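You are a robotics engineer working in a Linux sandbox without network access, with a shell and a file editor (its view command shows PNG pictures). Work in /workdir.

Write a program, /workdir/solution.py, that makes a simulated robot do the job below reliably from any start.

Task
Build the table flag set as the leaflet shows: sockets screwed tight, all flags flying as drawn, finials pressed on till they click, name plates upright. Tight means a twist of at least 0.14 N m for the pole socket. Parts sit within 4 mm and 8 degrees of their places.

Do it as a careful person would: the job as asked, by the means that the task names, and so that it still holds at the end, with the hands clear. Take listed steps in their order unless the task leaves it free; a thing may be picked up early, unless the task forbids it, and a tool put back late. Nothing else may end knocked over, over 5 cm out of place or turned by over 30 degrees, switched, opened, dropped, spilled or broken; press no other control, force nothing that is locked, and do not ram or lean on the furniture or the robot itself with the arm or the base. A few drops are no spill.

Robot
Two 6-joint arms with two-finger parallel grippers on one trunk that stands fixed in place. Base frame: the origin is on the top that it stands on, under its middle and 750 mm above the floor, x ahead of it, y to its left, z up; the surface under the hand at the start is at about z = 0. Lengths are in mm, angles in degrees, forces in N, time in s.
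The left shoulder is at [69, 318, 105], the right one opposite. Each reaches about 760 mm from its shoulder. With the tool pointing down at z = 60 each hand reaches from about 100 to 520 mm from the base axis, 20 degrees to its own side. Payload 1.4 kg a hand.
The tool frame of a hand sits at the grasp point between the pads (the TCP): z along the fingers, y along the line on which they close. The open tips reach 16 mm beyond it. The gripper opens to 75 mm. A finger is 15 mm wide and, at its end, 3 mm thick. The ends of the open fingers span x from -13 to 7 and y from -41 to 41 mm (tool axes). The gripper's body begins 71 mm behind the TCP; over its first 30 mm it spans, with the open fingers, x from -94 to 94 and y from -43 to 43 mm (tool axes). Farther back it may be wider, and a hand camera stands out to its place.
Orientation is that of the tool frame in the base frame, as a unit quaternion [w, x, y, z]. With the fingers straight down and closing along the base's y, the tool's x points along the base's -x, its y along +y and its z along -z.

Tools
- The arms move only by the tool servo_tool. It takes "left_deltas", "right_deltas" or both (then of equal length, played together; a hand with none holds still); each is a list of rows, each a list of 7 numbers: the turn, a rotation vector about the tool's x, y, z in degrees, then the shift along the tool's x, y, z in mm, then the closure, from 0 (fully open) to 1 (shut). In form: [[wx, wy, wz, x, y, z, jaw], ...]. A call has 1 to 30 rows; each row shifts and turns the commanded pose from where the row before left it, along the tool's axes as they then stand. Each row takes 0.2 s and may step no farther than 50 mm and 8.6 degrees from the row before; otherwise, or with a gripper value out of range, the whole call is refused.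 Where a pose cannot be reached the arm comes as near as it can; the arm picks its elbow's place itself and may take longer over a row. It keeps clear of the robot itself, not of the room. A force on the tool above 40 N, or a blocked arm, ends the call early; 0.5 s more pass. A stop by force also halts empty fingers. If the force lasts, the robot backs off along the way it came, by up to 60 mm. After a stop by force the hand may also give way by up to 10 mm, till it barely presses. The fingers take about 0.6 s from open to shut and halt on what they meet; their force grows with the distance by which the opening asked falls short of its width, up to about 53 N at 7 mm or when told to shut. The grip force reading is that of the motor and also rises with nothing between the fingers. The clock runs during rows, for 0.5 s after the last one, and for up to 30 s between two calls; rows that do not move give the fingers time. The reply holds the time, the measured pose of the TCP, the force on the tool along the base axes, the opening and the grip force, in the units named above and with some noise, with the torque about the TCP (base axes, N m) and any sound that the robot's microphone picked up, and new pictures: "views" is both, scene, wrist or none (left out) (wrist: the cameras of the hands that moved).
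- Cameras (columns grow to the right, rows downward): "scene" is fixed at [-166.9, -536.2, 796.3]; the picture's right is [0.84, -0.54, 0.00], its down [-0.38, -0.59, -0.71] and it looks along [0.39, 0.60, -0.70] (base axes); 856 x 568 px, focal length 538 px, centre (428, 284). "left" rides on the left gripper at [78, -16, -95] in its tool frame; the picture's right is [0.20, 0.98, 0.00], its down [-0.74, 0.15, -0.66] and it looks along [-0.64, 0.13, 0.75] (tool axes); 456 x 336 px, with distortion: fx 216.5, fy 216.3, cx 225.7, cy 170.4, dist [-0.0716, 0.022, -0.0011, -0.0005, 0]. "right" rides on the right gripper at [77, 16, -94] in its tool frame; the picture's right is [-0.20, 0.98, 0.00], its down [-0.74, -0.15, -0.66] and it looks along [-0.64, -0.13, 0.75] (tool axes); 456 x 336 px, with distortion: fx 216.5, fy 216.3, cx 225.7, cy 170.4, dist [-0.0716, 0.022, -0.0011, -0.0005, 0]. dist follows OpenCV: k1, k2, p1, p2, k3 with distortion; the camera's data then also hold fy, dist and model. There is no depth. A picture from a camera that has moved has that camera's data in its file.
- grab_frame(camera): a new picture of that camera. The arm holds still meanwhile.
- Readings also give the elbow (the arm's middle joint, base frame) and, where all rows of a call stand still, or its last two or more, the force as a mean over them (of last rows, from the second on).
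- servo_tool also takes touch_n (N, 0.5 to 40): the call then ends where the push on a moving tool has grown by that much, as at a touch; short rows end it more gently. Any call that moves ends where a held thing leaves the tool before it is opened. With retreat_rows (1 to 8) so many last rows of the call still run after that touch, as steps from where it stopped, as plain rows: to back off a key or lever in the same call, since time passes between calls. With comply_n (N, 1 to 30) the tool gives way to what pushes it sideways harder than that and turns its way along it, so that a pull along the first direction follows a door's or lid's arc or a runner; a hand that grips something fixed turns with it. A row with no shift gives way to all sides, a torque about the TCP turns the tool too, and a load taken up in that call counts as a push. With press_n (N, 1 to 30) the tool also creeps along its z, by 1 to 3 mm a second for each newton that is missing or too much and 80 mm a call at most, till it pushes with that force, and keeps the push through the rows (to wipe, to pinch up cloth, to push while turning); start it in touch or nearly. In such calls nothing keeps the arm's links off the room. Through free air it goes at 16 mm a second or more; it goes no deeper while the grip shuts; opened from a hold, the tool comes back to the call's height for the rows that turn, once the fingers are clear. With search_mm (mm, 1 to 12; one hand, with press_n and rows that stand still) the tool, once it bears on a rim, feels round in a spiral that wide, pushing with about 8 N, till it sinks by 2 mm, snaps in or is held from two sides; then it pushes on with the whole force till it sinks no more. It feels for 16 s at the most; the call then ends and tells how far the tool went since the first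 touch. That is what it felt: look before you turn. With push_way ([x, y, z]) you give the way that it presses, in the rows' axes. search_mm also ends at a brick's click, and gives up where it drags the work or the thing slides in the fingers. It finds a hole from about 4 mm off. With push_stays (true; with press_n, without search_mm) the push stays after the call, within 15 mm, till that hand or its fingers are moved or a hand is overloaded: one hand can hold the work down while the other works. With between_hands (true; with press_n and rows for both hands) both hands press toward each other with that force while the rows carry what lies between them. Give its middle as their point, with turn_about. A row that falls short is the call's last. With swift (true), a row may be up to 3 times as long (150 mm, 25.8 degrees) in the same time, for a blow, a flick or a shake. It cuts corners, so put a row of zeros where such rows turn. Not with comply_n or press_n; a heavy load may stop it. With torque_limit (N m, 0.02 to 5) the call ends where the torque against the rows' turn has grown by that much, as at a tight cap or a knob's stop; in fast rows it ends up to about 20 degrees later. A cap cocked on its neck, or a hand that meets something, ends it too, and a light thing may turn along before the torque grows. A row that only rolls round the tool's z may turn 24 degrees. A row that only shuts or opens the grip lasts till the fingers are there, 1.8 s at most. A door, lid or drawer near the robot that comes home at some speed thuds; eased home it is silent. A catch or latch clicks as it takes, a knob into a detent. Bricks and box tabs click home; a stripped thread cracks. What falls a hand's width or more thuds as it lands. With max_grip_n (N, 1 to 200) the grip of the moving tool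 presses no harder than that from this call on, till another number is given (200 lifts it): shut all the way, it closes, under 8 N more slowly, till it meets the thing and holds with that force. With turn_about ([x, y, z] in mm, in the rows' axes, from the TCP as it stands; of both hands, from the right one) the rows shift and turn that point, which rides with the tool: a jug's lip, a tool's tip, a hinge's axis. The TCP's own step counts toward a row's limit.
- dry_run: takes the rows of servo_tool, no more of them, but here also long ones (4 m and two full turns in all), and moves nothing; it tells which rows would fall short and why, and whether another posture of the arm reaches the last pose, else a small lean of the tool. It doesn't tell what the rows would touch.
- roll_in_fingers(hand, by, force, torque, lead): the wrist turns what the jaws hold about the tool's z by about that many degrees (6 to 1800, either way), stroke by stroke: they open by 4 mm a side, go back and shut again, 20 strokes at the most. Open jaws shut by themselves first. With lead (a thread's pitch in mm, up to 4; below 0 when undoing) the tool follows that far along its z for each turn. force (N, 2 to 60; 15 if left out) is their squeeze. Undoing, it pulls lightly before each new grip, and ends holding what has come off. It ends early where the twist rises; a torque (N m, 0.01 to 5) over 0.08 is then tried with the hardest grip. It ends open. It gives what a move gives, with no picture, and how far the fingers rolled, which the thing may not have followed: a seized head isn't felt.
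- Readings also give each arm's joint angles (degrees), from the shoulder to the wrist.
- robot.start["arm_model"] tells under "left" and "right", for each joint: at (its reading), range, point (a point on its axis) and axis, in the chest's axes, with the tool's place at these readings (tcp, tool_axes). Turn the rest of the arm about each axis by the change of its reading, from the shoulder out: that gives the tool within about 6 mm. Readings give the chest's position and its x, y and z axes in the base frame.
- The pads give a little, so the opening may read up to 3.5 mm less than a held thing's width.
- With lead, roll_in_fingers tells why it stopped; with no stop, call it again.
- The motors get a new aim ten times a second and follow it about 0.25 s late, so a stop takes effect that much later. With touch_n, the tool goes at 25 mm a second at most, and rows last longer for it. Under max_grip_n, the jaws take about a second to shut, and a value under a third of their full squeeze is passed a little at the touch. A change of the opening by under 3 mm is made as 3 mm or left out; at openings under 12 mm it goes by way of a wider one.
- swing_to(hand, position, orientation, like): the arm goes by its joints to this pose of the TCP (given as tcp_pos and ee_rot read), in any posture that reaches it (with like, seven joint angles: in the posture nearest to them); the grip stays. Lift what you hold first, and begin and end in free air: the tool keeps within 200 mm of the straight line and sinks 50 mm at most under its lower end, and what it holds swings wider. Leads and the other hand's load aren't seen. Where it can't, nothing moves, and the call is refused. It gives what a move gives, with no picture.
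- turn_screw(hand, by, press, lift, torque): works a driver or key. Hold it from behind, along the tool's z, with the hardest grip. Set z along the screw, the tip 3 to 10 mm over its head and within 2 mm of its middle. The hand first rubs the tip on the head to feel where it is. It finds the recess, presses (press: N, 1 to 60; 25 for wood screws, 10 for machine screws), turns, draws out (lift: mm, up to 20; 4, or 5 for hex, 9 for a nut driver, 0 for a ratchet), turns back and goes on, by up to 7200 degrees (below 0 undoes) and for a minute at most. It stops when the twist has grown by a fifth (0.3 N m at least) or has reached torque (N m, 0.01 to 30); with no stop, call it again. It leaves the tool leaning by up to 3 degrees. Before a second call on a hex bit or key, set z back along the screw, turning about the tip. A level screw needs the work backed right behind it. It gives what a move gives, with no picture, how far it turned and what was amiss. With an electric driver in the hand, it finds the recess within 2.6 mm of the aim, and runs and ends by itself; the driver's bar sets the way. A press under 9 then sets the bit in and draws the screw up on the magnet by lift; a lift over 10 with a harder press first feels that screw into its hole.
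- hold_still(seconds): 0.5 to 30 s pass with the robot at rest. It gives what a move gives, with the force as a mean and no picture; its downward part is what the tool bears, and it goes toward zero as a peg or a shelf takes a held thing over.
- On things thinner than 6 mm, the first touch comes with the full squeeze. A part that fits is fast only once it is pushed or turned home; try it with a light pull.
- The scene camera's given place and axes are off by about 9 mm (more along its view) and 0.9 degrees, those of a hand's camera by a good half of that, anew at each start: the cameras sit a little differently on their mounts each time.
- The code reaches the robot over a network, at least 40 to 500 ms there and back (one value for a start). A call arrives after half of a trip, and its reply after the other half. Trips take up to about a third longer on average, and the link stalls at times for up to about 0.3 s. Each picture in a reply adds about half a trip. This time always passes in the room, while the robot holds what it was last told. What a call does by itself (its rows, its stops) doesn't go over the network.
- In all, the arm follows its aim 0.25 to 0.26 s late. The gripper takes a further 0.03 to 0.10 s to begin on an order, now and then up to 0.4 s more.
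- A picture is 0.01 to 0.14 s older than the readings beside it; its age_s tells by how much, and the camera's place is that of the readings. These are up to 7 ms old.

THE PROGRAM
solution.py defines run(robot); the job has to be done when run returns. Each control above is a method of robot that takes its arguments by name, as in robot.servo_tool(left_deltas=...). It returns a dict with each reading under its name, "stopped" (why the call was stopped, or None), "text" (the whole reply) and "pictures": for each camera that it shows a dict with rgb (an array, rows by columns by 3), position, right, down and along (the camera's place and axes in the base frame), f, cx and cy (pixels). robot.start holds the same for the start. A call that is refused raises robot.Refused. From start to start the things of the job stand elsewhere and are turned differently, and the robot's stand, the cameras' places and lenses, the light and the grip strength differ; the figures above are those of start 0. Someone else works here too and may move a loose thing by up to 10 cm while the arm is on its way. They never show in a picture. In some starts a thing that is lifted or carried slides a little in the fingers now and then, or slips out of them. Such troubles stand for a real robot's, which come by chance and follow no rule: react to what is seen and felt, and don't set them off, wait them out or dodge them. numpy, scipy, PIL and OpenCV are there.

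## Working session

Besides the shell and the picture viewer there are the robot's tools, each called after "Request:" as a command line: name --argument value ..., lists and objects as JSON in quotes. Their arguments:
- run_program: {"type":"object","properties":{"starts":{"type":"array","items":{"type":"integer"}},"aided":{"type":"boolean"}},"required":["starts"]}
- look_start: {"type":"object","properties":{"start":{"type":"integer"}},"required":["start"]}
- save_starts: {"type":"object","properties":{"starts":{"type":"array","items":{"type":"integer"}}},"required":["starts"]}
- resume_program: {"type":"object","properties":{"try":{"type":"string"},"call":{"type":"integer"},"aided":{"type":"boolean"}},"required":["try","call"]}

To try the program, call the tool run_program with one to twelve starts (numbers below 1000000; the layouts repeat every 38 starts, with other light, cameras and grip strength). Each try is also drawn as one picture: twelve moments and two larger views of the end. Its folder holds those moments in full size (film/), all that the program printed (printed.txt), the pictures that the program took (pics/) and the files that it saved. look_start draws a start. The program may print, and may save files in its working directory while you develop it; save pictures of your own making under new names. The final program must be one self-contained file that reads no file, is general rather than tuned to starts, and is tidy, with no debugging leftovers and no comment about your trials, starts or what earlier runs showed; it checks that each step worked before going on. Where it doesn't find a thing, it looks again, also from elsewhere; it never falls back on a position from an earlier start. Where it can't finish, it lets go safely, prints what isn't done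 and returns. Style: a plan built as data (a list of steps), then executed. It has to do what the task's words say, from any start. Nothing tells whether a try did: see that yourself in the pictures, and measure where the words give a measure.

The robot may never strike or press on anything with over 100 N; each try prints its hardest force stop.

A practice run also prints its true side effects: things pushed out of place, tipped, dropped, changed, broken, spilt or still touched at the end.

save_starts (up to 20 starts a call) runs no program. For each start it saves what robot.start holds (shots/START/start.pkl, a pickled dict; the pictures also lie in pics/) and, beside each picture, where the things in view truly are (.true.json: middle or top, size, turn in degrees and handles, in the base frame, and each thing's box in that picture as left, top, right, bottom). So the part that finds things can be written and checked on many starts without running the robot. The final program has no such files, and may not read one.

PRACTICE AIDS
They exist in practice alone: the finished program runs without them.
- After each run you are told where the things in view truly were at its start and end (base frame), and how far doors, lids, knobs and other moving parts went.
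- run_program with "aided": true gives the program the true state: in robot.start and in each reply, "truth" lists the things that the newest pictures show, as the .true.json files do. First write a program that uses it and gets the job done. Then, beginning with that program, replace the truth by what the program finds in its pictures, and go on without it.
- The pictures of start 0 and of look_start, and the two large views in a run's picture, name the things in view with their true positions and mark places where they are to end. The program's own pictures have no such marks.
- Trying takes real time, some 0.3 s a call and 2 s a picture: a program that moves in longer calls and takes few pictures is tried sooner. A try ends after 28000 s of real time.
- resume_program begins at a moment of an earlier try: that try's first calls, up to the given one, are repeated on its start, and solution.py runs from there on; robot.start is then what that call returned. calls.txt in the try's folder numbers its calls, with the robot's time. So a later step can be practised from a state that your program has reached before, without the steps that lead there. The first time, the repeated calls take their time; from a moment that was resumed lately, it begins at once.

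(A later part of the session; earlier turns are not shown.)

View /workdir/v/a.png

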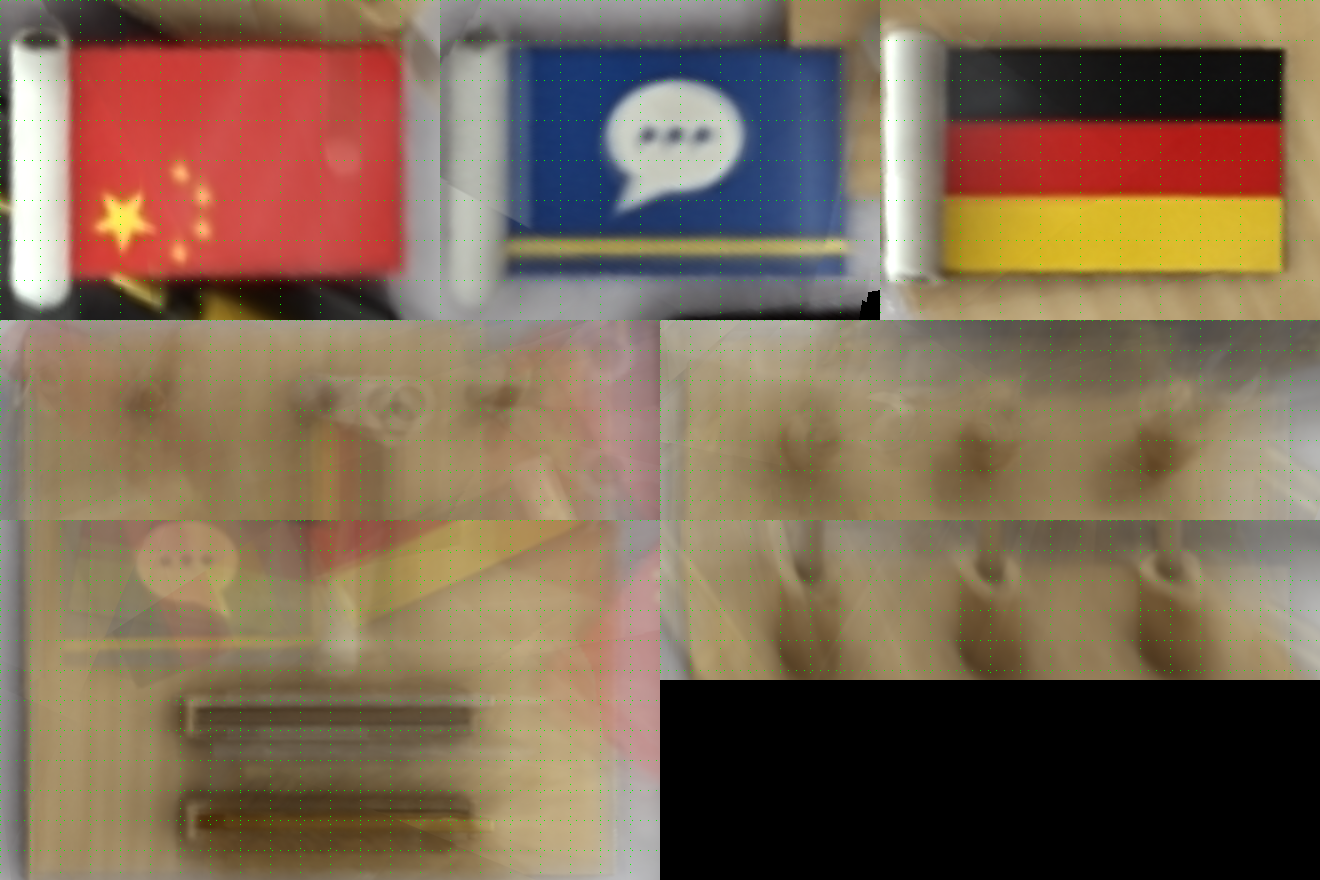

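```bash
cd /workdir; python - <<'E'
s=open('/workdir/src/d_vision.py').read()
old=s[s.index("    def map(self, colour=None):"):s.index("    def paint(self")]
new='''    def place(self, tool, camera, gains):
        self.tool, self.camera, self.gains, self.maps = tool, camera, np.float32(gains), {}
        self.covers = gripper_pieces(tool, self.width)
        self.open = np.uint8(255) * self.open_area(2)

    def without(self, things):
        """The same view, with no say about the pixels that these things explain."""
        other = copy.copy(self)
        other.open = np.uint8(255) * self.open_area(1, [piece for thing in things for piece in thing.pieces()]) & self.open
        return other

    def votes(self, colour, pixels):
        """For each pixel a vote from -1 to 1 on the colour, and how much say it has."""
        if colour not in self.maps:
            self.maps[colour] = np.uint8(255 * likeness(self.rgb * self.gains, colour))
        say = sample(self.open, pixels) / np.float32(255)
        return (sample(self.maps[colour], pixels) / np.float32(127.5) - 1) * say, say

    def pixels(self, points):
        return to_pixels(carry(inverse(self.camera), points))

    def shows(self, points):
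        """The share of the points that lie in the open part of the picture."""
        return sample(self.open, self.pixels(points)[None]).mean() / 255

'''
s=s.replace(old,new)
s=s.replace("""        self.camera, self.covers, self.gains, self.maps = np.eye(4), [], np.ones(3, np.float32), {}
""","")
s=s.replace("""    return points[..., :2] / np.maximum(points[..., 2:], 1e-3) * FOCAL + CENTRE""","""    return np.where(points[..., 2:] > 15, points[..., :2] / np.maximum(points[..., 2:], 15) * FOCAL + CENTRE, -9)""")
open('/workdir/src/d_vision.py','w').write(s)
s=open('/workdir/src/f_arm.py').read()
old=s[s.index("        view.tool = self.frames(self.build.true_joints(view.read"):s.index("    def body(self")]
s=s.replace(old,"""        tool = self.frames(self.build.true_joints(view.read, view.way))[6]
        view.place(tool, tool @ self.build.camera, self.gains)
        return view

""")
open('/workdir/src/f_arm.py','w').write(s)
s=open('/workdir/src/e_calibration.py').read()
s=s.replace("view.camera, view.covers = stated,","view.camera, view.gains, view.covers = stated, np.ones(3, np.float32),")
open('/workdir/src/e_calibration.py','w').write(s)
s=open('/workdir/lg.py').read()
s=s.replace("v.maps={}; v.covers=gripper_pieces(v.tool,v.width);","v.place(v.tool,v.camera,v.gains);")
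s=s.replace("v.tool=links(b.root,b.true_joints(v.read,v.way),b.tool)[6]; v.camera=v.tool@b.camera; v.covers=gripper_pieces(v.tool,v.width)","t=links(b.root,b.true_joints(v.read,v.way),b.tool)[6]; v.place(t,t@b.camera,v.gains)")
s=s.replace("        g=np.float32(table_gains([v for v in V[:28] if v.side==s]))\n        for v in V:\n            if v.side==s: v.gains=g","        g=np.float32(table_gains([v for v in V[:28] if v.side==s]))\n        for v in V:\n            if v.side==s: v.gains=g; v.maps={}")
open('/workdir/lg.py','w').write(s)
s=open('/workdir/src/b_shapes.py').read()
old=s[s.index("@dataclass(eq=False)\nclass Thing"):s.index("# ---------------------------------------------------------------- the robot's own shape")]
new='''class Kind:
    """A sort of thing: its pieces, the colours that give it away, and the ways it may rest, as (roll, pitch)."""

    def __init__(self, name, solids, colours=(), rests=((0, 0),)):
        self.name, self.solids, self.colours = name, solids, colours
        self.corners = np.concatenate([solid.corners for solid in solids])
        self.balls = np.concatenate([solid.balls() for solid in solids])
        self.middle, self.size = (self.corners.min(0) + self.corners.max(0)) / 2, np.ptp(self.corners, axis=0)
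        self.rests = np.array([turn(X, roll) @ turn(Y, pitch) @ shift(*-self.middle) for roll, pitch in rests])
        self.rests[:, 2, 3] -= carry(self.rests, self.corners)[..., 2].min(1)
        self.skin = {colour: np.zeros((0, 6)) for colour in colours}
        for solid in solids:
            if solid.colour in colours:
                points, normals = solid.skin(int(np.clip(solid.radius ** 2 / 25, 60, 900)))
                bare = np.all([other.distance(points + 0.05 * unit(normals)) > 0 for other in solids], 0)
                self.skin[solid.colour] = np.concatenate([self.skin[solid.colour], np.hstack([points, normals])[bare]])
        self.area = sum(length(skin[:, 3:]).sum() for skin in self.skin.values()) / 4


@dataclass(eq=False)
class Thing:
    kind: Kind
    pose: np.ndarray
    score: float = 0.0

    def pieces(self):
        return [(solid, self.pose) for solid in self.kind.solids]

    def bounds(self):
        corners = carry(self.pose, self.kind.corners)
        return corners.min(0), corners.max(0)

    def at(self, *point):
        return carry(self.pose, [point])[0]

    def middle(self):
        return self.at(*self.kind.middle)

    def distance(self, points):
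        local = carry(inverse(self.pose), points)
        return np.min([solid.distance(local) for solid in self.kind.solids], 0)


def obstacle(name, solids, at=np.eye(4)):
    return Thing(Kind(name, solids), at)


'''
s=s.replace(old,new); open('/workdir/src/b_shapes.py','w').write(s)
s=open('/workdir/src/i_cell.py').read()
s=s.replace('MAST = Thing("mast", [Solid([(x + dx, y, z) for x, z in ((0, 0), (0, 80), (-330, 620)) for dx in (-45, 45) for y in (-45, 45)])], np.eye(4))','MAST = obstacle("mast", [Solid([(x + dx, y, z) for x, z in ((0, 0), (0, 80), (-330, 620)) for dx in (-45, 45) for y in (-45, 45)])])')
s=s.replace('[Thing("arm foot"','[obstacle("arm foot"').replace('UNSEEN = Thing("room not yet seen", [','UNSEEN = obstacle("room not yet seen", [').replace("(800, 0), (800, 330))])], np.eye(4))","(800, 0), (800, 330))])])").replace("thing.solids","thing.kind.solids")
open('/workdir/src/i_cell.py','w').write(s)
s=open('/workdir/src/f_arm.py').read()
s=s.replace("self.held.balls()","self.held.kind.balls"); open('/workdir/src/f_arm.py','w').write(s)
E
cat > src/h_parts.py <<'E'


# ---------------------------------------------------------------- the set's parts
# A part's frame sits at the middle of its foot, z up. The base's x runs to the right as the leaflet shows it.

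BASE_TOP, STUD_TOP, SLOT_TOP, BOARD_TOP, HOLDER_TOP = 18.0, 31.0, 28.0, 8.0, 36.0
STUDS = ((-135, 18), (-30, 18), (75, 18))
SLOTS = ((-95, -30), (110, -30))
HOLDERS = ((-60, 70), (0, 70), (60, 70))
RACKS = ((0, -90), (0, -55))
BASE = Kind("base", [box((-164.4, 164.4), (-44.4, 44.4), (0.8, BASE_TOP), "mahogany")]
            + [lathe([(BASE_TOP, 2.7), (STUD_TOP, 2.7)], "steel", at) for at in STUDS]
            + [box((x - 48.4, x + 48.4), (y - 6.7, y + 6.7), (BASE_TOP, SLOT_TOP), "brass") for x, y in SLOTS], ("mahogany", "brass"))
SLAB = box((-99.4, 99.4), (-109.6, 109.6), (0, BOARD_TOP), "wood")
BOARD = Kind("board", [SLAB], ("wood",))
POLE_BOARD = Kind("pole board", [SLAB] + [lathe([(BOARD_TOP, 10), (HOLDER_TOP, 10)], None, at) for at in HOLDERS], ("wood",))
FLAG_BOARD = Kind("flag board", [SLAB] + [lathe([(BOARD_TOP, 4), (33, 4)], None, (x, 83)) for x in (-60, 0, 60)]
                  + [box((x - 50, x + 50), (y - 7, y + 7), (BOARD_TOP, 18)) for x, y in RACKS], ("wood",))
SOCKET = Kind("socket", [lathe([(0, 13.5), (14, 13.5)], "brass"), lathe([(14, 8.65), (38, 8.65)], "brass")],
              ("brass",), ((0, 0), (0, 101), (0, 180)))
FINIAL = Kind("finial", [lathe([(0, 7.15), (9, 7.2), (12, 7.75), (15, 7.6), (18, 6.2), (27.5, 0.3)], "brass")],
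              ("brass",), ((0, 0), (0, 86), (0, 106)))
POLE = Kind("pole", [lathe([(0, 4), (158, 4)], "steel"), lathe([(72, 7), (76, 7)], "steel")])


def flag(name, bands, emblem=None):
    """A flag from its bands as (bottom, top, colour) and its emblem as (x, z, half width, half height, colour)."""
    solids = [lathe([(0, 7.3), (60, 7.3)], "pale")] + [box((7, 90.8), (-0.6, 0.6), band[:2], band[2]) for band in bands]
    if emblem:
        x, z, wide, high, colour = emblem
        solids.append(Solid([(x + wide * np.cos(a), y, z + high * np.sin(a)) for a in np.radians(range(0, 360, 30)) for y in (-0.7, 0.7)], colour))
    return Kind(name, solids, tuple(dict.fromkeys(solid.colour for solid in solids[1:] + solids[:1])), ((0, 0), (90, 0), (-90, 0)))


FLAGS = (flag("Chinese flag", [(2, 58, "red")], (21, 44.5, 5, 5, "brass")),
         flag("office flag", [(10.5, 58, "blue"), (6.5, 10.5, "brass"), (2, 6.5, "blue")], (48.5, 36, 17, 14, "pale")),
         flag("German flag", [(20.7, 39.3, "red"), (2, 20.7, "brass"), (39.3, 58, "black")]))
PLATES = (Kind("China plate", [box((-45, 45), (-2, 2), (0, 34), "brass")], ("brass",)),
          Kind("Germany plate", [box((-45, 45), (-2, 2), (0, 34), "steel")]))
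E
cat > src/h_search.py <<'E'


# ---------------------------------------------------------------- finding things

def best_views(views, point, radius, count):
    """The views that show the most of a ball round a point, from the nearest."""
    ball = point + radius * np.array([(0, 0, 0), (1, 0, 0), (-1, 0, 0), (0, 1, 0), (0, -1, 0), (0, 0, 0.3)])
    worth = [view.shows(ball) / (length(view.camera[:3, 3] - point) + radius) for view in views]
    return [views[k] for k in np.argsort(worth)[::-1][:count] if worth[k] > 0.3 * max(worth)]


def colour_spots(views, colour, height, width, low, high):
    """The places at that height, best first, where the views agree on a patch of the colour up to that wide."""
    step = max(2.5, width / 12)
    points = np.dstack(np.broadcast_arrays(*np.meshgrid(np.arange(low[0], high[0], step), np.arange(low[1], high[1], step)), float(height)))
    total, voters = 0, 1e-3
    for view in views:
        weight = (200 / (length(points - view.camera[:3, 3]) + 50)) ** 3
        votes, say = view.votes(colour, view.pixels(points))
        total, voters = total + weight * votes, voters + weight * say
    share = np.float32(ramp(total / voters, -0.6, 0.8) * (voters > 0.03))
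    patch = cv2.GaussianBlur(share, (0, 0), width / step / 3.5) - cv2.GaussianBlur(share, (0, 0), width / step)
    peaks = (patch >= cv2.dilate(patch, np.ones((int(width / step) | 1,) * 2, np.uint8))) & (patch > 0.04)
    return points[peaks][np.argsort(-patch[peaks])]


def agreement(kind, poses, views, stride=1):
    """For each pose, how well the views show the kind's colours where its surface would be; about 1 at best."""
    total, weights = 0, 1e-9
    for view in views:
        to_camera, votes, voters, whole = inverse(view.camera) @ poses, 0, 0, 1e-9
        for colour, skin in kind.skin.items():
            local, normals = carry(to_camera, skin[::stride, :3]), skin[::stride, 3:] @ np.swapaxes(to_camera[:, :3, :3], 1, 2)
            facing = np.maximum(-np.einsum("nij,nij->ni", normals, local), 0) / length(local) * stride / kind.area
            vote, say = view.votes(colour, to_pixels(local))
            votes, voters, whole = votes + (facing * vote).sum(1), voters + (facing * say).sum(1), whole + facing.sum(1)
        weight = (200 / length(view.camera[:3, 3] - poses[:, :3, 3].mean(0))) ** 1.5
        total = total + weight * np.maximum(votes, -0.4 * voters) * whole ** -0.3
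        weights = weights + weight * (0.2 + 0.8 * voters / whole) * whole ** 0.4
    return total / weights


def match_colours(kind, spot, views):
    """A few poses near a spot that go best with the colours in the views, the best first."""
    reach, tilts, rng = kind.size.max(), 0.6 * (len(kind.rests) > 1), np.random.default_rng(0)
    steps = np.linspace(-0.3, 0.3, 3 if reach < 50 else 5) * min(reach, 120)
    x, y, z, yaw, rest = grid(steps, steps, (0, BOARD_TOP)[:1 + (reach < 150)], np.arange(0, 360, 20 if reach < 50 else 10), range(len(kind.rests)))
    poses = shift(spot[0] + x, spot[1] + y, z) @ turn(Z, yaw) @ kind.rests[rest]
    scores = agreement(kind, poses, views[:4], stride=3 if reach < 50 else 6)
    groups = rest * 4 + yaw // 90
    firsts = [np.flatnonzero(groups == group)[scores[groups == group].argmax()] for group in set(groups)]
    poses = poses[sorted(firsts, key=lambda k: -scores[k])[:6]] @ shift(*kind.middle)
    spread = np.r_[np.array([1, 1, max(tilts, 0.15)]) * min(reach / 7, 12), np.array([tilts, tilts, 1]) * min(12, 900 / reach)]
    for count, scale in zip(np.linspace(6, 3, 12).astype(int), np.geomspace(1, 0.08, 12)):
        poses = poses[:count]
        moves = rng.normal(size=(len(poses), 30, 6)) * (rng.random((len(poses), 30, 6)) < 0.5) * spread * scale
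        moves[:, 0] = 0
        tried = nudge(poses[:, None], moves)
        tried[..., 2, 3] -= np.minimum(carry(tried, kind.corners - kind.middle)[..., 2].min(-1) + 3, 0)
        scores = agreement(kind, tried.reshape(-1, 4, 4) @ shift(*-kind.middle), views).reshape(len(poses), -1)
        poses = tried[np.arange(len(poses)), scores.argmax(1)][np.argsort(-scores.max(1))]
    return poses @ shift(*-kind.middle)


def fit_thing(kind, start, views, others, slack=None, reaches=(7, 4, 3, 2)):
    """The thing with its outline fitted to the views, scored from 0 to about 1 by edges and colours."""
    slack = (5, 5, 5) + (min(15, 800 / kind.size.max()),) * 3 if slack is None else slack
    fit = fit_outline(kind.solids, start, views, slack, [piece for other in others for piece in other.pieces()], reaches)
    colours = agreement(kind, fit.pose[None], views)[0] if kind.colours else fit.support
    return Thing(kind, fit.pose, (fit.support + colours) / 2 * ramp(fit.count, 0, 30))


def search(kind, views, low, high, others, spots=3):
    """What the views show of a kind between two corners of the table, the likeliest first; the others are known."""
    reach = kind.size.max()
    views = [view.without([other for other in others if other.kind.size.max() < 200 or other.kind is BASE]) for view in views]
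    heights = np.unique(np.round((carry(kind.rests, [kind.middle])[:, 0, 2] + 5) / (reach / 4))) * reach / 4 if reach < 150 else [kind.size[2] / 2]
    found = []
    for height in heights:
        for spot in colour_spots(views, kind.colours[0], height, 0.6 * reach, low, high)[:spots]:
            near = best_views(views, spot, 0.3 * reach, 6 if reach < 150 else 9)
            if near and not any(length(thing.middle() - spot)[()] < 0.3 * reach and thing.score > 0.7 for thing in found):
                best = max((fit_thing(kind, start, near, others) for start in match_colours(kind, spot, near)), key=lambda thing: thing.score)
                found.append(right_way_round(best, near, others))
    return sorted(found, key=lambda thing: -thing.score)


def right_way_round(thing, views, others):
    """The best of the poses in which a thing with much the same outline could be lying."""
    if thing.kind in FLAGS:
        flips = [shift(49, 0, 30) @ turn(axis, 180) @ shift(-49, 0, -30) for axis in (X, Y, Z)]
    elif thing.kind is BASE:
        flips = [turn(Z, 180)]
    elif thing.kind is BOARD:
        flips = [turn(Z, 90)]
    else:
        flips = [shift(*thing.kind.middle) @ turn(X, 180) @ shift(*-thing.kind.middle)]
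    return max([thing] + [fit_thing(thing.kind, thing.pose @ flip, views, others) for flip in flips], key=lambda other: other.score)
E
cat > t16.py <<'E'
from lg import *
from shapefit import draw
from mont import mont
import time,sys
ims=[]; out={}
for run in RUNS[int(sys.argv[1])::2]:
    V,T,P,B=calibrated(run); Sv=V[:28]; t0=time.process_time(); known=[]
    base=search(BASE,Sv,(60,-400),(520,400),[],1)[0]; known.append(base)
    left=list(FLAGS)
    while left:
        th=max([t for k in left for t in search(k,Sv,(0,-750),(580,100),known,2)[:1]],key=lambda t:t.score); known.append(th); left.remove(th.kind)
    t1=time.process_time()
    for i in range(2): known.append(search(BOARD,Sv,(60,-700),(520,700),known,2)[0])
    pb=max(known[-2:],key=lambda t:t.pose[1,3]); c=pb.pose[:2,3]; t2=time.process_time()
    for k in (SOCKET,FINIAL):
        got=[]
        r=search(k,Sv,c-240,c+240,known,9)
        for th in r:
            if all(length(th.middle()-g.middle())>12 for g in got): got.append(th)
        known+=got[:3]; print('   rest',[round(float(g.score),2) for g in got[3:]],end='')
    print('\n',run,'cpu',t1-t0,t2-t1,time.process_time()-t2)
    tb=[t for t in T if 'base' in t['name']][0]; G=shift(*tb['centre'][:2])@turn(Z,tb['yaw'])@inverse(base.pose)
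    for th in known:
        key={'Chinese flag':'chinese','German flag':'german t'}.get(th.kind.name,th.kind.name); c=[t for t in T if key in t['name']]; m=carry(G,[th.middle()])[0]
        if c: t=min(c,key=lambda t:length(m-t['centre'])); print(f"  {th.kind.name[:6]} {th.score:.2f} {length(m-t['centre']):.0f} {lean(th.pose)-t['tilt']:.0f}",end=';')
        else: print(f"  {th.kind.name} {th.score:.2f} {heading(th.pose):.0f}",end=';')
        if th.kind in FLAGS: ims.append(draw(best_views(Sv,th.middle(),30,1)[0],[(th.kind.solids,th.pose)],130,'auto',pad=6))
    print(); out[run]=[(t.kind.name,t.pose) for t in known]
pickle.dump((out,ims),open(f'v/found{sys.argv[1]}.pkl','wb'))
E
(python t16.py 0 > v/o0.txt 2>&1 &) ; sleep 2; python t16.py 1 > v/o1.txt 2>&1; sleep 8; cat v/o0.txt v/o1.txt
```

```text
   rest [0.58, 0.58, 0.58, 0.57, 0.56, 0.31, 0.04, -0.01]   rest [0.61, 0.6, 0.6, 0.6, 0.59, 0.53, 0.19, 0.14, 0.13]
 010_start1 cpu 9.197248076000001 3.921383788 6.509722599999998
  base 0.76 1 1;  office 0.75 7 1;  Chines 0.30 20 4;  German 0.22 99 65;  board 0.83 11 0;  board 0.85 10 0;  socket 0.78 3 -1;  socket 0.70 5 0;  socket 0.70 2 1;  finial 0.71 10 -53;  finial 0.64 2 -0;  finial 0.63 111 -2;
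   rest [0.57, 0.56, 0.55, 0.52, 0.5, 0.5, 0.01, -0.0, -0.03]   rest [0.52, 0.51, 0.51, 0.51, 0.49, 0.48, 0.46, 0.46, 0.46, 0.01]
 011_start7 cpu 10.621168418 3.170389392999997 6.253979836000006
  base 0.78 1 0;  office 0.66 2 -2;  Chines 0.59 3 -2;  German 0.57 2 -0;  board 0.85 -178;  board 0.86 -178;  socket 0.88 4 0;  socket 0.82 3 1;  socket 0.71 4 -2;  finial 0.59 144 31;  finial 0.58 131 10;  finial 0.55 121 11;
   rest [0.56, 0.56, 0.56, 0.55, 0.52, 0.52, 0.21, 0.06, 0.02]   rest [0.61, 0.61, 0.56, 0.54, 0.54, 0.54]
 011_start18 cpu 13.087924102000002 3.4781902949999974 6.676711335
  base 0.75 1 1;  Chines 0.72 3 0;  office 0.65 3 -0;  German 0.70 1 0;  board 0.80 19 0;  board 0.80 18 0;  socket 0.70 4 -1;  socket 0.66 4 -0;  socket 0.57 259 -69;  finial 0.65 102 -3;  finial 0.64 7 23;  finial 0.62 3 -44;
   rest [0.57, 0.57, 0.57, 0.52, 0.42, 0.29, 0.23, 0.05, 0.01]   rest [0.57, 0.56, 0.56, 0.5, 0.48, 0.46, 0.43, 0.22, 0.21]
 011_start34 cpu 13.423314754000003 3.749228013000007 6.400442693999992
  base 0.69 1 0;  German 0.64 3 1;  Chines 0.56 5 0;  office 0.20 573 -7;  board 0.83 593 0;  board 0.83 593 0;  socket 0.85 2 1;  socket 0.71 3 1;  socket 0.58 85 -87;  finial 0.84 2 0;  finial 0.79 3 -4;  finial 0.65 2 -1;
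   rest [0.58, 0.57, 0.53, 0.52, 0.5, 0.31, 0.23, 0.04]   rest [0.61, 0.59, 0.59, 0.58, 0.57, 0.57, 0.57, 0.56]
 010_start3 cpu 12.71309912 3.7472338139999994 5.960774946000001
  base 0.78 1 0;  Chines 0.78 1 1;  German 0.74 2 0;  office 0.71 2 -4;  board 0.81 -178;  board 0.81 -178;  socket 0.78 3 0;  socket 0.72 2 1;  socket 0.63 323 -74;  finial 0.81 2 -2;  finial 0.72 64 11;  finial 0.72 62 -25;
   rest [0.15, 0.14, 0.13, 0.13, -0.02, -0.04, -0.05, -0.05, -0.05, -0.05, -0.07, -0.12]   rest [0.19, 0.15, 0.06, 0.04, -0.0, -0.0, -0.02, -0.02, -0.03, -0.05, -0.07]
 011_start12 cpu 11.527636471999998 3.5029600410000015 6.082440691000002
  base 0.82 1 0;  Chines 0.84 2 -0;  office 0.72 3 0;  German 0.69 3 -0;  board 0.84 584 0;  board 0.87 584 1;  socket 0.45 412 -28;  socket 0.36 413 -86;  socket 0.17 609 -25;  finial 0.47 589 -15;  finial 0.44 606 -10;  finial 0.40 474 -80;
   rest [0.19, 0.11, 0.04, -0.03, -0.04, -0.06, -0.07, -0.09, -0.1]   rest [0.08, 0.07, 0.06, 0.04, 0.04, 0.03, 0.01, 0.0]
 011_start25 cpu 12.755046456000002 3.2579637099999985 5.741974548999998
  base 0.81 1 1;  German 0.74 3 -1;  Chines 0.49 2 -1;  office 0.16 291 24;  board 0.85 -172;  board 0.87 -172;  socket 0.28 407 -76;  socket 0.24 614 -15;  socket 0.23 524 3;  finial 0.40 531 13;  finial 0.36 362 32;  finial 0.19 542 13;
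   rest [0.61, 0.57, 0.56, 0.55, 0.52, 0.2, 0.17, 0.17, 0.0]   rest [0.62, 0.57, 0.56, 0.56, 0.56, 0.55, 0.53, 0.52, 0.29, 0.06]
 011_start36 cpu 12.369570642 3.738621633000008 5.809167942000002
  base 0.76 1 1;  Chines 0.74 6 1;  German 0.57 6 1;  office 0.70 6 -1;  board 0.81 13 0;  board 0.82 13 0;  socket 0.80 3 -1;  socket 0.76 3 -0;  socket 0.61 152 -48;  finial 0.77 1 3;  finial 0.68 3 4;  finial 0.62 176 57;
```

```bash
cd /workdir; python - <<'E'
s=open('/workdir/src/h_search.py').read()
s=s.replace("""    patch = cv2.GaussianBlur(share, (0, 0), width / step / 3.5) - cv2.GaussianBlur(share, (0, 0), width / step)
""","""    share = cv2.GaussianBlur(share, (0, 0), width / step / 3.5)
    patch = cv2.morphologyEx(share, cv2.MORPH_TOPHAT, np.ones((int(3 * width / step) | 1,) * 2, np.uint8))
""")
s=s.replace("(fit.support + colours) / 2 * ramp(fit.count, 0, 30)","np.sqrt(fit.support * max(colours, 0.01)) * ramp(fit.count, 0, 30)")
s=s.replace("""    heights = np.unique(np.round((carry(kind.rests, [kind.middle])[:, 0, 2] + 5) / (reach / 4))) * reach / 4 if reach < 150 else [kind.size[2] / 2]
    found = []
    for height in heights:""","""    heights, found = carry(kind.rests, [kind.middle])[:, 0, 2] + BOARD_TOP / 2, []
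    for height in (heights.min(), heights.max()) if np.ptp(heights) > 10 else (heights.mean(),):""").replace("- spot)[()]","- spot)")
open('/workdir/src/h_search.py','w').write(s)
E
cat > t17.py <<'E'
from lg import *
from shapefit import draw
from mont import mont
ims=[]
for run,k,key in (('011_start34',FLAGS[1],'office'),('011_start25',FLAGS[1],'office'),('010_start1',FLAGS[2],'german t'),('010_start1',FLAGS[0],'chinese')):
    V,T,P,B=calibrated(run); Sv=V[:28]; t=[t for t in T if key in t['name']][0]; print(t['centre'],t['yaw'],t['tilt'])
    for h in (11,34): print(h,colour_spots(Sv,k.colours[0],h,59,(0,-750),(580,100))[:5,:2].tolist())
    r=search(k,Sv,(0,-750),(580,100),[],3); print([(th.middle().round().tolist(),round(float(th.score),2)) for th in r[:3]])
    c=np.array(t['centre']); vs=best_views(Sv,c,30,6)
    ims+=[crop(v,c,70,170) for v in vs]+[np.zeros((170,170,3),np.uint8)]*(6-len(vs))
cv2.imwrite('v/a.png',mont(ims,6))
E
python t17.py
```

```text
[412.0, -106.0, 34.0] 55.0 7
11 [[531.0, -155.08333333333792], [540.8333333333334, -553.3333333333348], [432.6666666666667, -81.33333333333849], [526.0833333333334, -371.4166666666696], [531.0, -420.5833333333359]]
34 [[427.75, -71.50000000000523], [511.33333333333337, -155.08333333333792], [521.1666666666667, -538.583333333335], [398.25, -115.75000000000489], [511.33333333333337, -430.41666666666913]]
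[([415.0, -84.0, 32.0], 0.31), ([415.0, -84.0, 33.0], 0.31), ([545.0, -657.0, 53.0], 0.2)]
[330.0, -300.0, 29.0] 3.0 1
11 [[481.83333333333337, -514.0000000000018], [481.83333333333337, -115.75000000000489], [476.9166666666667, -307.5000000000034], [363.83333333333337, -307.5000000000034]]
34 [[467.08333333333337, -499.25000000000193], [363.83333333333337, -302.5833333333368], [467.08333333333337, -120.66666666667152], [309.75, -302.5833333333368], [462.1666666666667, -400.91666666666936]]
[([327.0, -299.0, 29.0], 0.3), ([474.0, -557.0, 25.0], 0.16), ([396.0, -44.0, 35.0], 0.1)]
[348.0, -252.0, 37.0] -90.0 1
11 [[427.75, -282.91666666667027]]
34 [[403.1666666666667, -268.1666666666704]]
[([364.0, -259.0, 24.0], 0.29), ([418.0, -266.0, 13.0], 0.05)]
[410.0, -263.0, 12.0] -45.0 90
11 [[427.75, -282.91666666667027]]
34 [[403.1666666666667, -268.1666666666704]]
[([418.0, -278.0, 11.0], 0.26), ([416.0, -277.0, 12.0], 0.26)]
```

View /workdir/v/a.png

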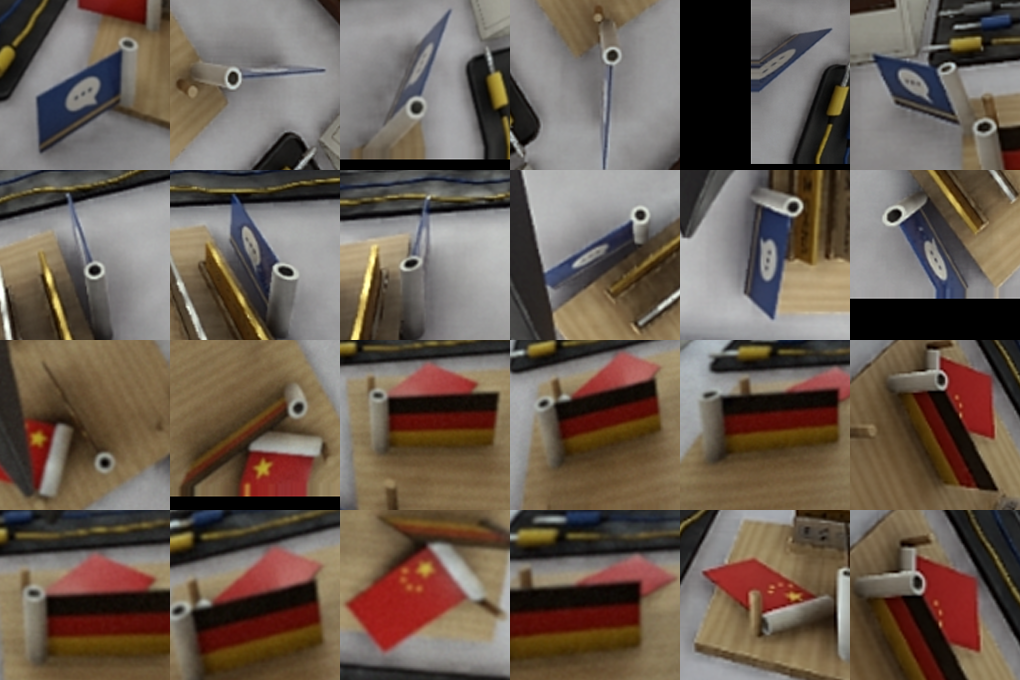

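```bash
cd /workdir; cat > src/h_search.py <<'E'


# ---------------------------------------------------------------- finding things

def best_views(views, point, radius, count):
    """Views that show much of a ball round a point, from near and from different sides."""
    ball = point + radius * np.array([(0, 0, 0), (1, 0, 0), (-1, 0, 0), (0, 1, 0), (0, -1, 0), (0, 0, 0.3)])
    ways = np.array([view.camera[:3, 3] - point for view in views])
    worth, chosen = np.array([view.shows(ball) for view in views]) / (length(ways) + radius), []
    least = 0.2 * worth.max()
    while len(chosen) < count and worth.max() > least:
        chosen.append(worth.argmax())
        worth *= 1 - 0.4 * ramp(unit(ways) @ unit(ways[chosen[-1]]), 0.9, 1)
        worth[chosen[-1]] = 0
    return [views[k] for k in chosen]


def colour_spots(views, colour, height, width, low, high):
    """The places at that height, best first, where the views agree on a patch of the colour up to that wide."""
    step = max(2.5, width / 12)
    points = np.dstack(np.broadcast_arrays(*np.meshgrid(np.arange(low[0], high[0], step), np.arange(low[1], high[1], step)), float(height)))
    total, voters = 0, 1e-3
    for view in views:
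        weight = (200 / (length(points - view.camera[:3, 3]) + 50)) ** 3
        votes, say = view.votes(colour, view.pixels(points))
        total, voters = total + weight * votes, voters + weight * say
    share = cv2.GaussianBlur(np.float32(ramp(total / voters, -0.6, 0.8) * (voters > 0.03)), (0, 0), width / step / 3.5)
    patch = cv2.morphologyEx(share, cv2.MORPH_TOPHAT, np.ones((int(3 * width / step) | 1,) * 2, np.uint8))
    peaks = (patch >= cv2.dilate(patch, np.ones((int(width / step) | 1,) * 2, np.uint8))) & (patch > 0.04)
    return points[peaks][np.argsort(-patch[peaks])]


def agreement(kind, poses, views, stride=1):
    """For each pose, how well the views show the kind's colours where its surface would be; about 1 at best."""
    total, weights = 0, 1e-9
    for view in views:
        to_camera, votes, voters, whole = inverse(view.camera) @ poses, 0, 0, 1e-9
        for colour, skin in kind.skin.items():
            local, normals = carry(to_camera, skin[::stride, :3]), skin[::stride, 3:] @ np.swapaxes(to_camera[:, :3, :3], 1, 2)
            facing = np.maximum(-np.einsum("nij,nij->ni", normals, local), 0) / length(local) * stride / kind.area
            vote, say = view.votes(colour, to_pixels(local))
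            votes, voters, whole = votes + (facing * vote).sum(1), voters + (facing * say).sum(1), whole + facing.sum(1)
        weight = 200 / length(view.camera[:3, 3] - poses[:, :3, 3].mean(0))
        total = total + weight * np.maximum(votes, -0.3 * voters)
        weights = weights + weight * (0.2 * whole + 0.8 * voters) * (0.8 + 0.2 / whole)
    return total / weights


def rough_poses(kind, spot, views):
    """A few resting poses near a spot that go best with the colours in the views, and the best one's agreement."""
    reach = kind.size.max()
    steps = np.linspace(-0.35, 0.35, 3 if reach < 50 else 6) * min(reach, 120)
    x, y, z, yaw, rest = grid(steps, steps, (0, BOARD_TOP)[:1 + (reach < 150)], np.arange(0, 360, 20 if reach < 50 else 12), range(len(kind.rests)))
    poses = shift(spot[0] + x, spot[1] + y, z) @ turn(Z, yaw) @ kind.rests[rest]
    hopeful = np.argsort(-agreement(kind, poses, views[:4], stride=4 if reach < 50 else 12))[:400]
    poses, groups = poses[hopeful], (rest * 4 + yaw // 90)[hopeful]
    scores = agreement(kind, poses, views, stride=2)
    order = np.argsort(-scores)
    return scores.max(), poses[order[np.sort(np.unique(groups[order], return_index=True)[1])[:6]]]


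def match_colours(kind, poses, views):
    """The best three of the poses, each moved about till it goes best with the colours in the views."""
    reach, tilts, rng = kind.size.max(), 0.6 * (len(kind.rests) > 1), np.random.default_rng(0)
    spread = np.r_[np.array([1, 1, max(tilts, 0.15)]) * min(reach / 7, 12), np.array([tilts, tilts, 1]) * min(12, 900 / reach)]
    poses = poses @ shift(*kind.middle)
    for count, scale in zip(np.linspace(6, 3, 12).astype(int), np.geomspace(1, 0.08, 12)):
        poses = poses[:count]
        moves = rng.normal(size=(len(poses), 30, 6)) * (rng.random((len(poses), 30, 6)) < 0.5) * spread * scale
        moves[:, 0] = 0
        tried = nudge(poses[:, None], moves)
        tried[..., 2, 3] -= np.minimum(carry(tried, kind.corners - kind.middle)[..., 2].min(-1) + 3, 0)
        scores = agreement(kind, tried.reshape(-1, 4, 4) @ shift(*-kind.middle), views, 1 + (scale > 0.3)).reshape(len(poses), -1)
        poses = tried[np.arange(len(poses)), scores.argmax(1)][np.argsort(-scores.max(1))]
    return poses @ shift(*-kind.middle)


def fit_thing(kind, start, views, others, slack=None, reaches=(7, 4, 3, 2)):
    """The thing with its outline fitted to the views, scored from 0 to about 1 by edges and colours."""
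    slack = (5, 5, 5) + (min(15, 800 / kind.size.max()),) * 3 if slack is None else slack
    near = [other for other in others if other.distance(carry(start, [kind.middle]))[0] < 200]
    fit = fit_outline(kind.solids, start, views, slack, [piece for other in near for piece in other.pieces()], reaches)
    colours = agreement(kind, fit.pose[None], views)[0] if kind.colours else fit.support
    return Thing(kind, fit.pose, float(np.sqrt(fit.support * max(colours, 0.01)) * ramp(fit.count, 0, 30)))


def right_way_round(thing, views, others):
    """The best of the poses in which a thing with much the same outline could be lying."""
    if thing.kind in FLAGS:
        flips = [shift(49, 0, 30) @ turn(axis, 180) @ shift(-49, 0, -30) for axis in (X, Y, Z)]
    elif thing.kind in (BASE, BOARD):
        flips = [turn(Z, 180 if thing.kind is BASE else 90)]
    else:
        flips = [shift(*thing.kind.middle) @ turn(X, 180) @ shift(*-thing.kind.middle)]
    return max([thing] + [fit_thing(thing.kind, thing.pose @ flip, views, others) for flip in flips], key=lambda other: other.score)


def search(kind, views, low, high, others, count=1):
    """Things of a kind that the views show between two corners of the table, the likeliest first; the others are known."""
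    reach = kind.size.max()
    views = [view.without([other for other in others if other.kind.colours and SLAB not in other.kind.solids]) for view in views]
    heights, seeds, found = carry(kind.rests, [kind.middle])[:, 0, 2] + BOARD_TOP / 2, [], []
    for height in (heights.min(), heights.max()) if np.ptp(heights) > 10 else (heights.mean(),):
        for colour in kind.colours[:1 + (kind is FLAGS[2])]:
            for spot in colour_spots(views, colour, height, 0.6 * reach, low, high)[:2 * count + 2]:
                near = best_views(views, spot, 0.3 * reach, 6 if reach < 50 else 9)
                if near:
                    seeds.append((*rough_poses(kind, spot, near), near))
    for score, poses, near in sorted(seeds, key=lambda seed: -seed[0])[:2 * count + 1]:
        if score > 0 and all(thing.score < 0.6 or thing.distance(carry(poses[0], [kind.middle]))[0] > 4 for thing in found):
            best = max((fit_thing(kind, start, near, others) for start in match_colours(kind, poses, near)), key=lambda thing: thing.score)
            found.append(right_way_round(best, near, others))
    found.sort(key=lambda thing: -thing.score)
    return [thing for k, thing in enumerate(found) if all(length(thing.middle() - better.middle()) > 0.4 * reach for better in found[:k])][:count]
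E
python - <<'E'
s=open('/workdir/t16.py').read()
s=s.replace("known,2)[:1]]","known)]").replace("    for i in range(2): known.append(search(BOARD,Sv,(60,-700),(520,700),known,2)[0])","    known+=search(BOARD,Sv,(60,-700),(520,700),known,2)")
a=s.index("        got=[]"); b=s.index("    print('\\n',run")
s=s[:a]+"        known+=search(k,Sv,c-240,c+240,known,3)\n"+s[b:].replace("'\\n',run","run")
open('/workdir/t16.py','w').write(s)
E
(python t16.py 0 > v/o0.txt 2>&1 &) ; sleep 2; python t16.py 1 > v/o1.txt 2>&1; sleep 8; cat v/o0.txt v/o1.txt
```

```text
010_start1 cpu 25.430472253999998 2.0218946260000017 2.1636572769999987
  base 0.74 1 1;  office 0.72 7 0;  German 0.56 7 0;  Chines 0.60 8 -0;  board 0.81 10 0;  board 0.73 591 0;  socket 0.75 3 -1;  socket 0.70 4 -0;  socket 0.69 2 1;  finial 0.79 2 2;  finial 0.61 2 -1;  finial 0.55 5 -7;
011_start7 cpu 13.641902919 1.9234060900000003 2.3638616969999973
  base 0.76 1 0;  office 0.63 3 -2;  German 0.58 3 0;  Chines 0.55 3 -2;  board 0.81 -178;  board 0.78 168;  socket 0.83 7 1;  socket 0.73 3 -0;  socket 0.70 4 -1;  finial 0.48 146 22;  finial 0.44 158 36;  finial 0.35 6 -74;
011_start18 cpu 31.636921934 2.0366895979999953 2.409719574999997
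  base 0.72 1 0;  Chines 0.67 3 0;  office 0.61 2 -0;  German 0.69 1 0;  board 0.79 18 0;  board 0.77 589 0;  socket 0.70 4 -0;  socket 0.61 4 0;  socket 0.60 3 0;  finial 0.62 8 24;  finial 0.58 3 0;  finial 0.42 197 12;
011_start34 cpu 39.174078221 1.9205919869999946 2.2222119549999917
  base 0.62 1 0;  Chines 0.60 5 0;  German 0.58 4 1;  office 0.43 3 0;  board 0.85 20 0;  board 0.80 593 0;  socket 0.82 2 2;  socket 0.61 2 1;  socket 0.41 103 61;  finial 0.82 2 1;  finial 0.79 3 -0;  finial 0.57 201 -9;
010_start3 cpu 19.966714719000002 2.2523583289999998 2.182076574
  base 0.76 1 0;  Chines 0.74 1 1;  German 0.74 2 0;  office 0.65 2 -3;  board 0.79 -178;  board 0.76 2;  socket 0.81 2 0;  socket 0.74 3 0;  socket 0.68 2 1;  finial 0.82 2 -1;  finial 0.56 3 1;  finial 0.55 166 21;
011_start12 cpu 22.446131990999998 1.9703291060000012 2.454720219000002
  base 0.80 1 0;  Chines 0.81 2 -0;  office 0.68 3 0;  German 0.66 3 -0;  board 0.82 584 0;  board 0.79 13 1;  socket 0.80 3 -1;  socket 0.73 3 -0;  socket 0.41 233 -84;  finial 0.67 3 -1;  finial 0.62 3 0;  finial 0.59 63 -67;
011_start25 cpu 26.613653062999994 1.8280646960000126 2.5341875549999884
  base 0.79 1 1;  German 0.61 3 -0;  Chines 0.48 2 -0;  office 0.37 4 3;  board 0.84 -172;  board 0.82 -0;  socket 0.68 3 -1;  socket 0.63 8 1;  socket 0.55 6 -2;  finial 0.76 5 -1;  finial 0.60 7 -0;  finial 0.52 4 -60;
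011_start36 cpu 30.041884501000013 2.1950833379999892 2.1610450450000087
  base 0.72 1 1;  Chines 0.67 6 1;  German 0.52 7 1;  office 0.65 7 -1;  board 0.78 13 0;  board 0.66 591 0;  socket 0.80 2 0;  socket 0.48 7 -78;  socket 0.48 198 44;  finial 0.76 1 1;  finial 0.67 94 -24;  finial 0.64 3 11;
```

```bash
cd /workdir; cat > t17.py <<'E'
from lg import *
from mont import mont
F={**pickle.load(open('v/found0.pkl','rb'))[0],**pickle.load(open('v/found1.pkl','rb'))[0]}
def ortho(V,pts,pw=5):
    acc=0;n=1e-9
    for v in V:
        px=v.pixels(pts); w=sample(v.open,px)*(200/length(pts-v.camera[:3,3]))**pw; acc=acc+sample(v.rgb,px)*v.gains*w[...,None]; n=n+w
    return np.ascontiguousarray(np.clip(acc/n[...,None],0,255).astype(np.uint8)[...,::-1])
ims=[]; more=[]
for run in RUNS:
    V,T,P,B=calibrated(run); pb=max([p for n,p in F[run] if n=='board'],key=lambda p:p[1,3])
    gx,gy=np.meshgrid(np.arange(200,700,1.5),pb[1,3]+np.arange(450,50,-1.5))
    im=ortho(V[:28],np.dstack([gx,gy,gx*0+80])); im[::33,::6]=(0,255,0); im[::6,::33]=(0,255,0); ims.append(im)
    if len(more)<4:
        c=np.array([420,pb[1,3]+230,50]); more.append(cv2.resize(crop(best_views(V[:28],c,90,3)[len(more)%3],c,190,334),(334,267)))
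cv2.imwrite('v/a.png',mont(ims+more,4))
from truth import things
for s in range(38):
    T=things(s); t=[t for t in T if 'shirt' in t['name']]; P=np.array([t['centre'] for t in T if t['name']=='flag pole'])
    if t and len(P): print(s,(np.array(t[0]['centre'])-[0,P[0,1],0]).astype(int),int(t[0]['top_z']),end='; ')
E
python t17.py
```

```text
4 [484 189  50] 145; 7 [484 189  50] 145; 11 [484 189  50] 145; 23 [484 189  50] 145; 
```

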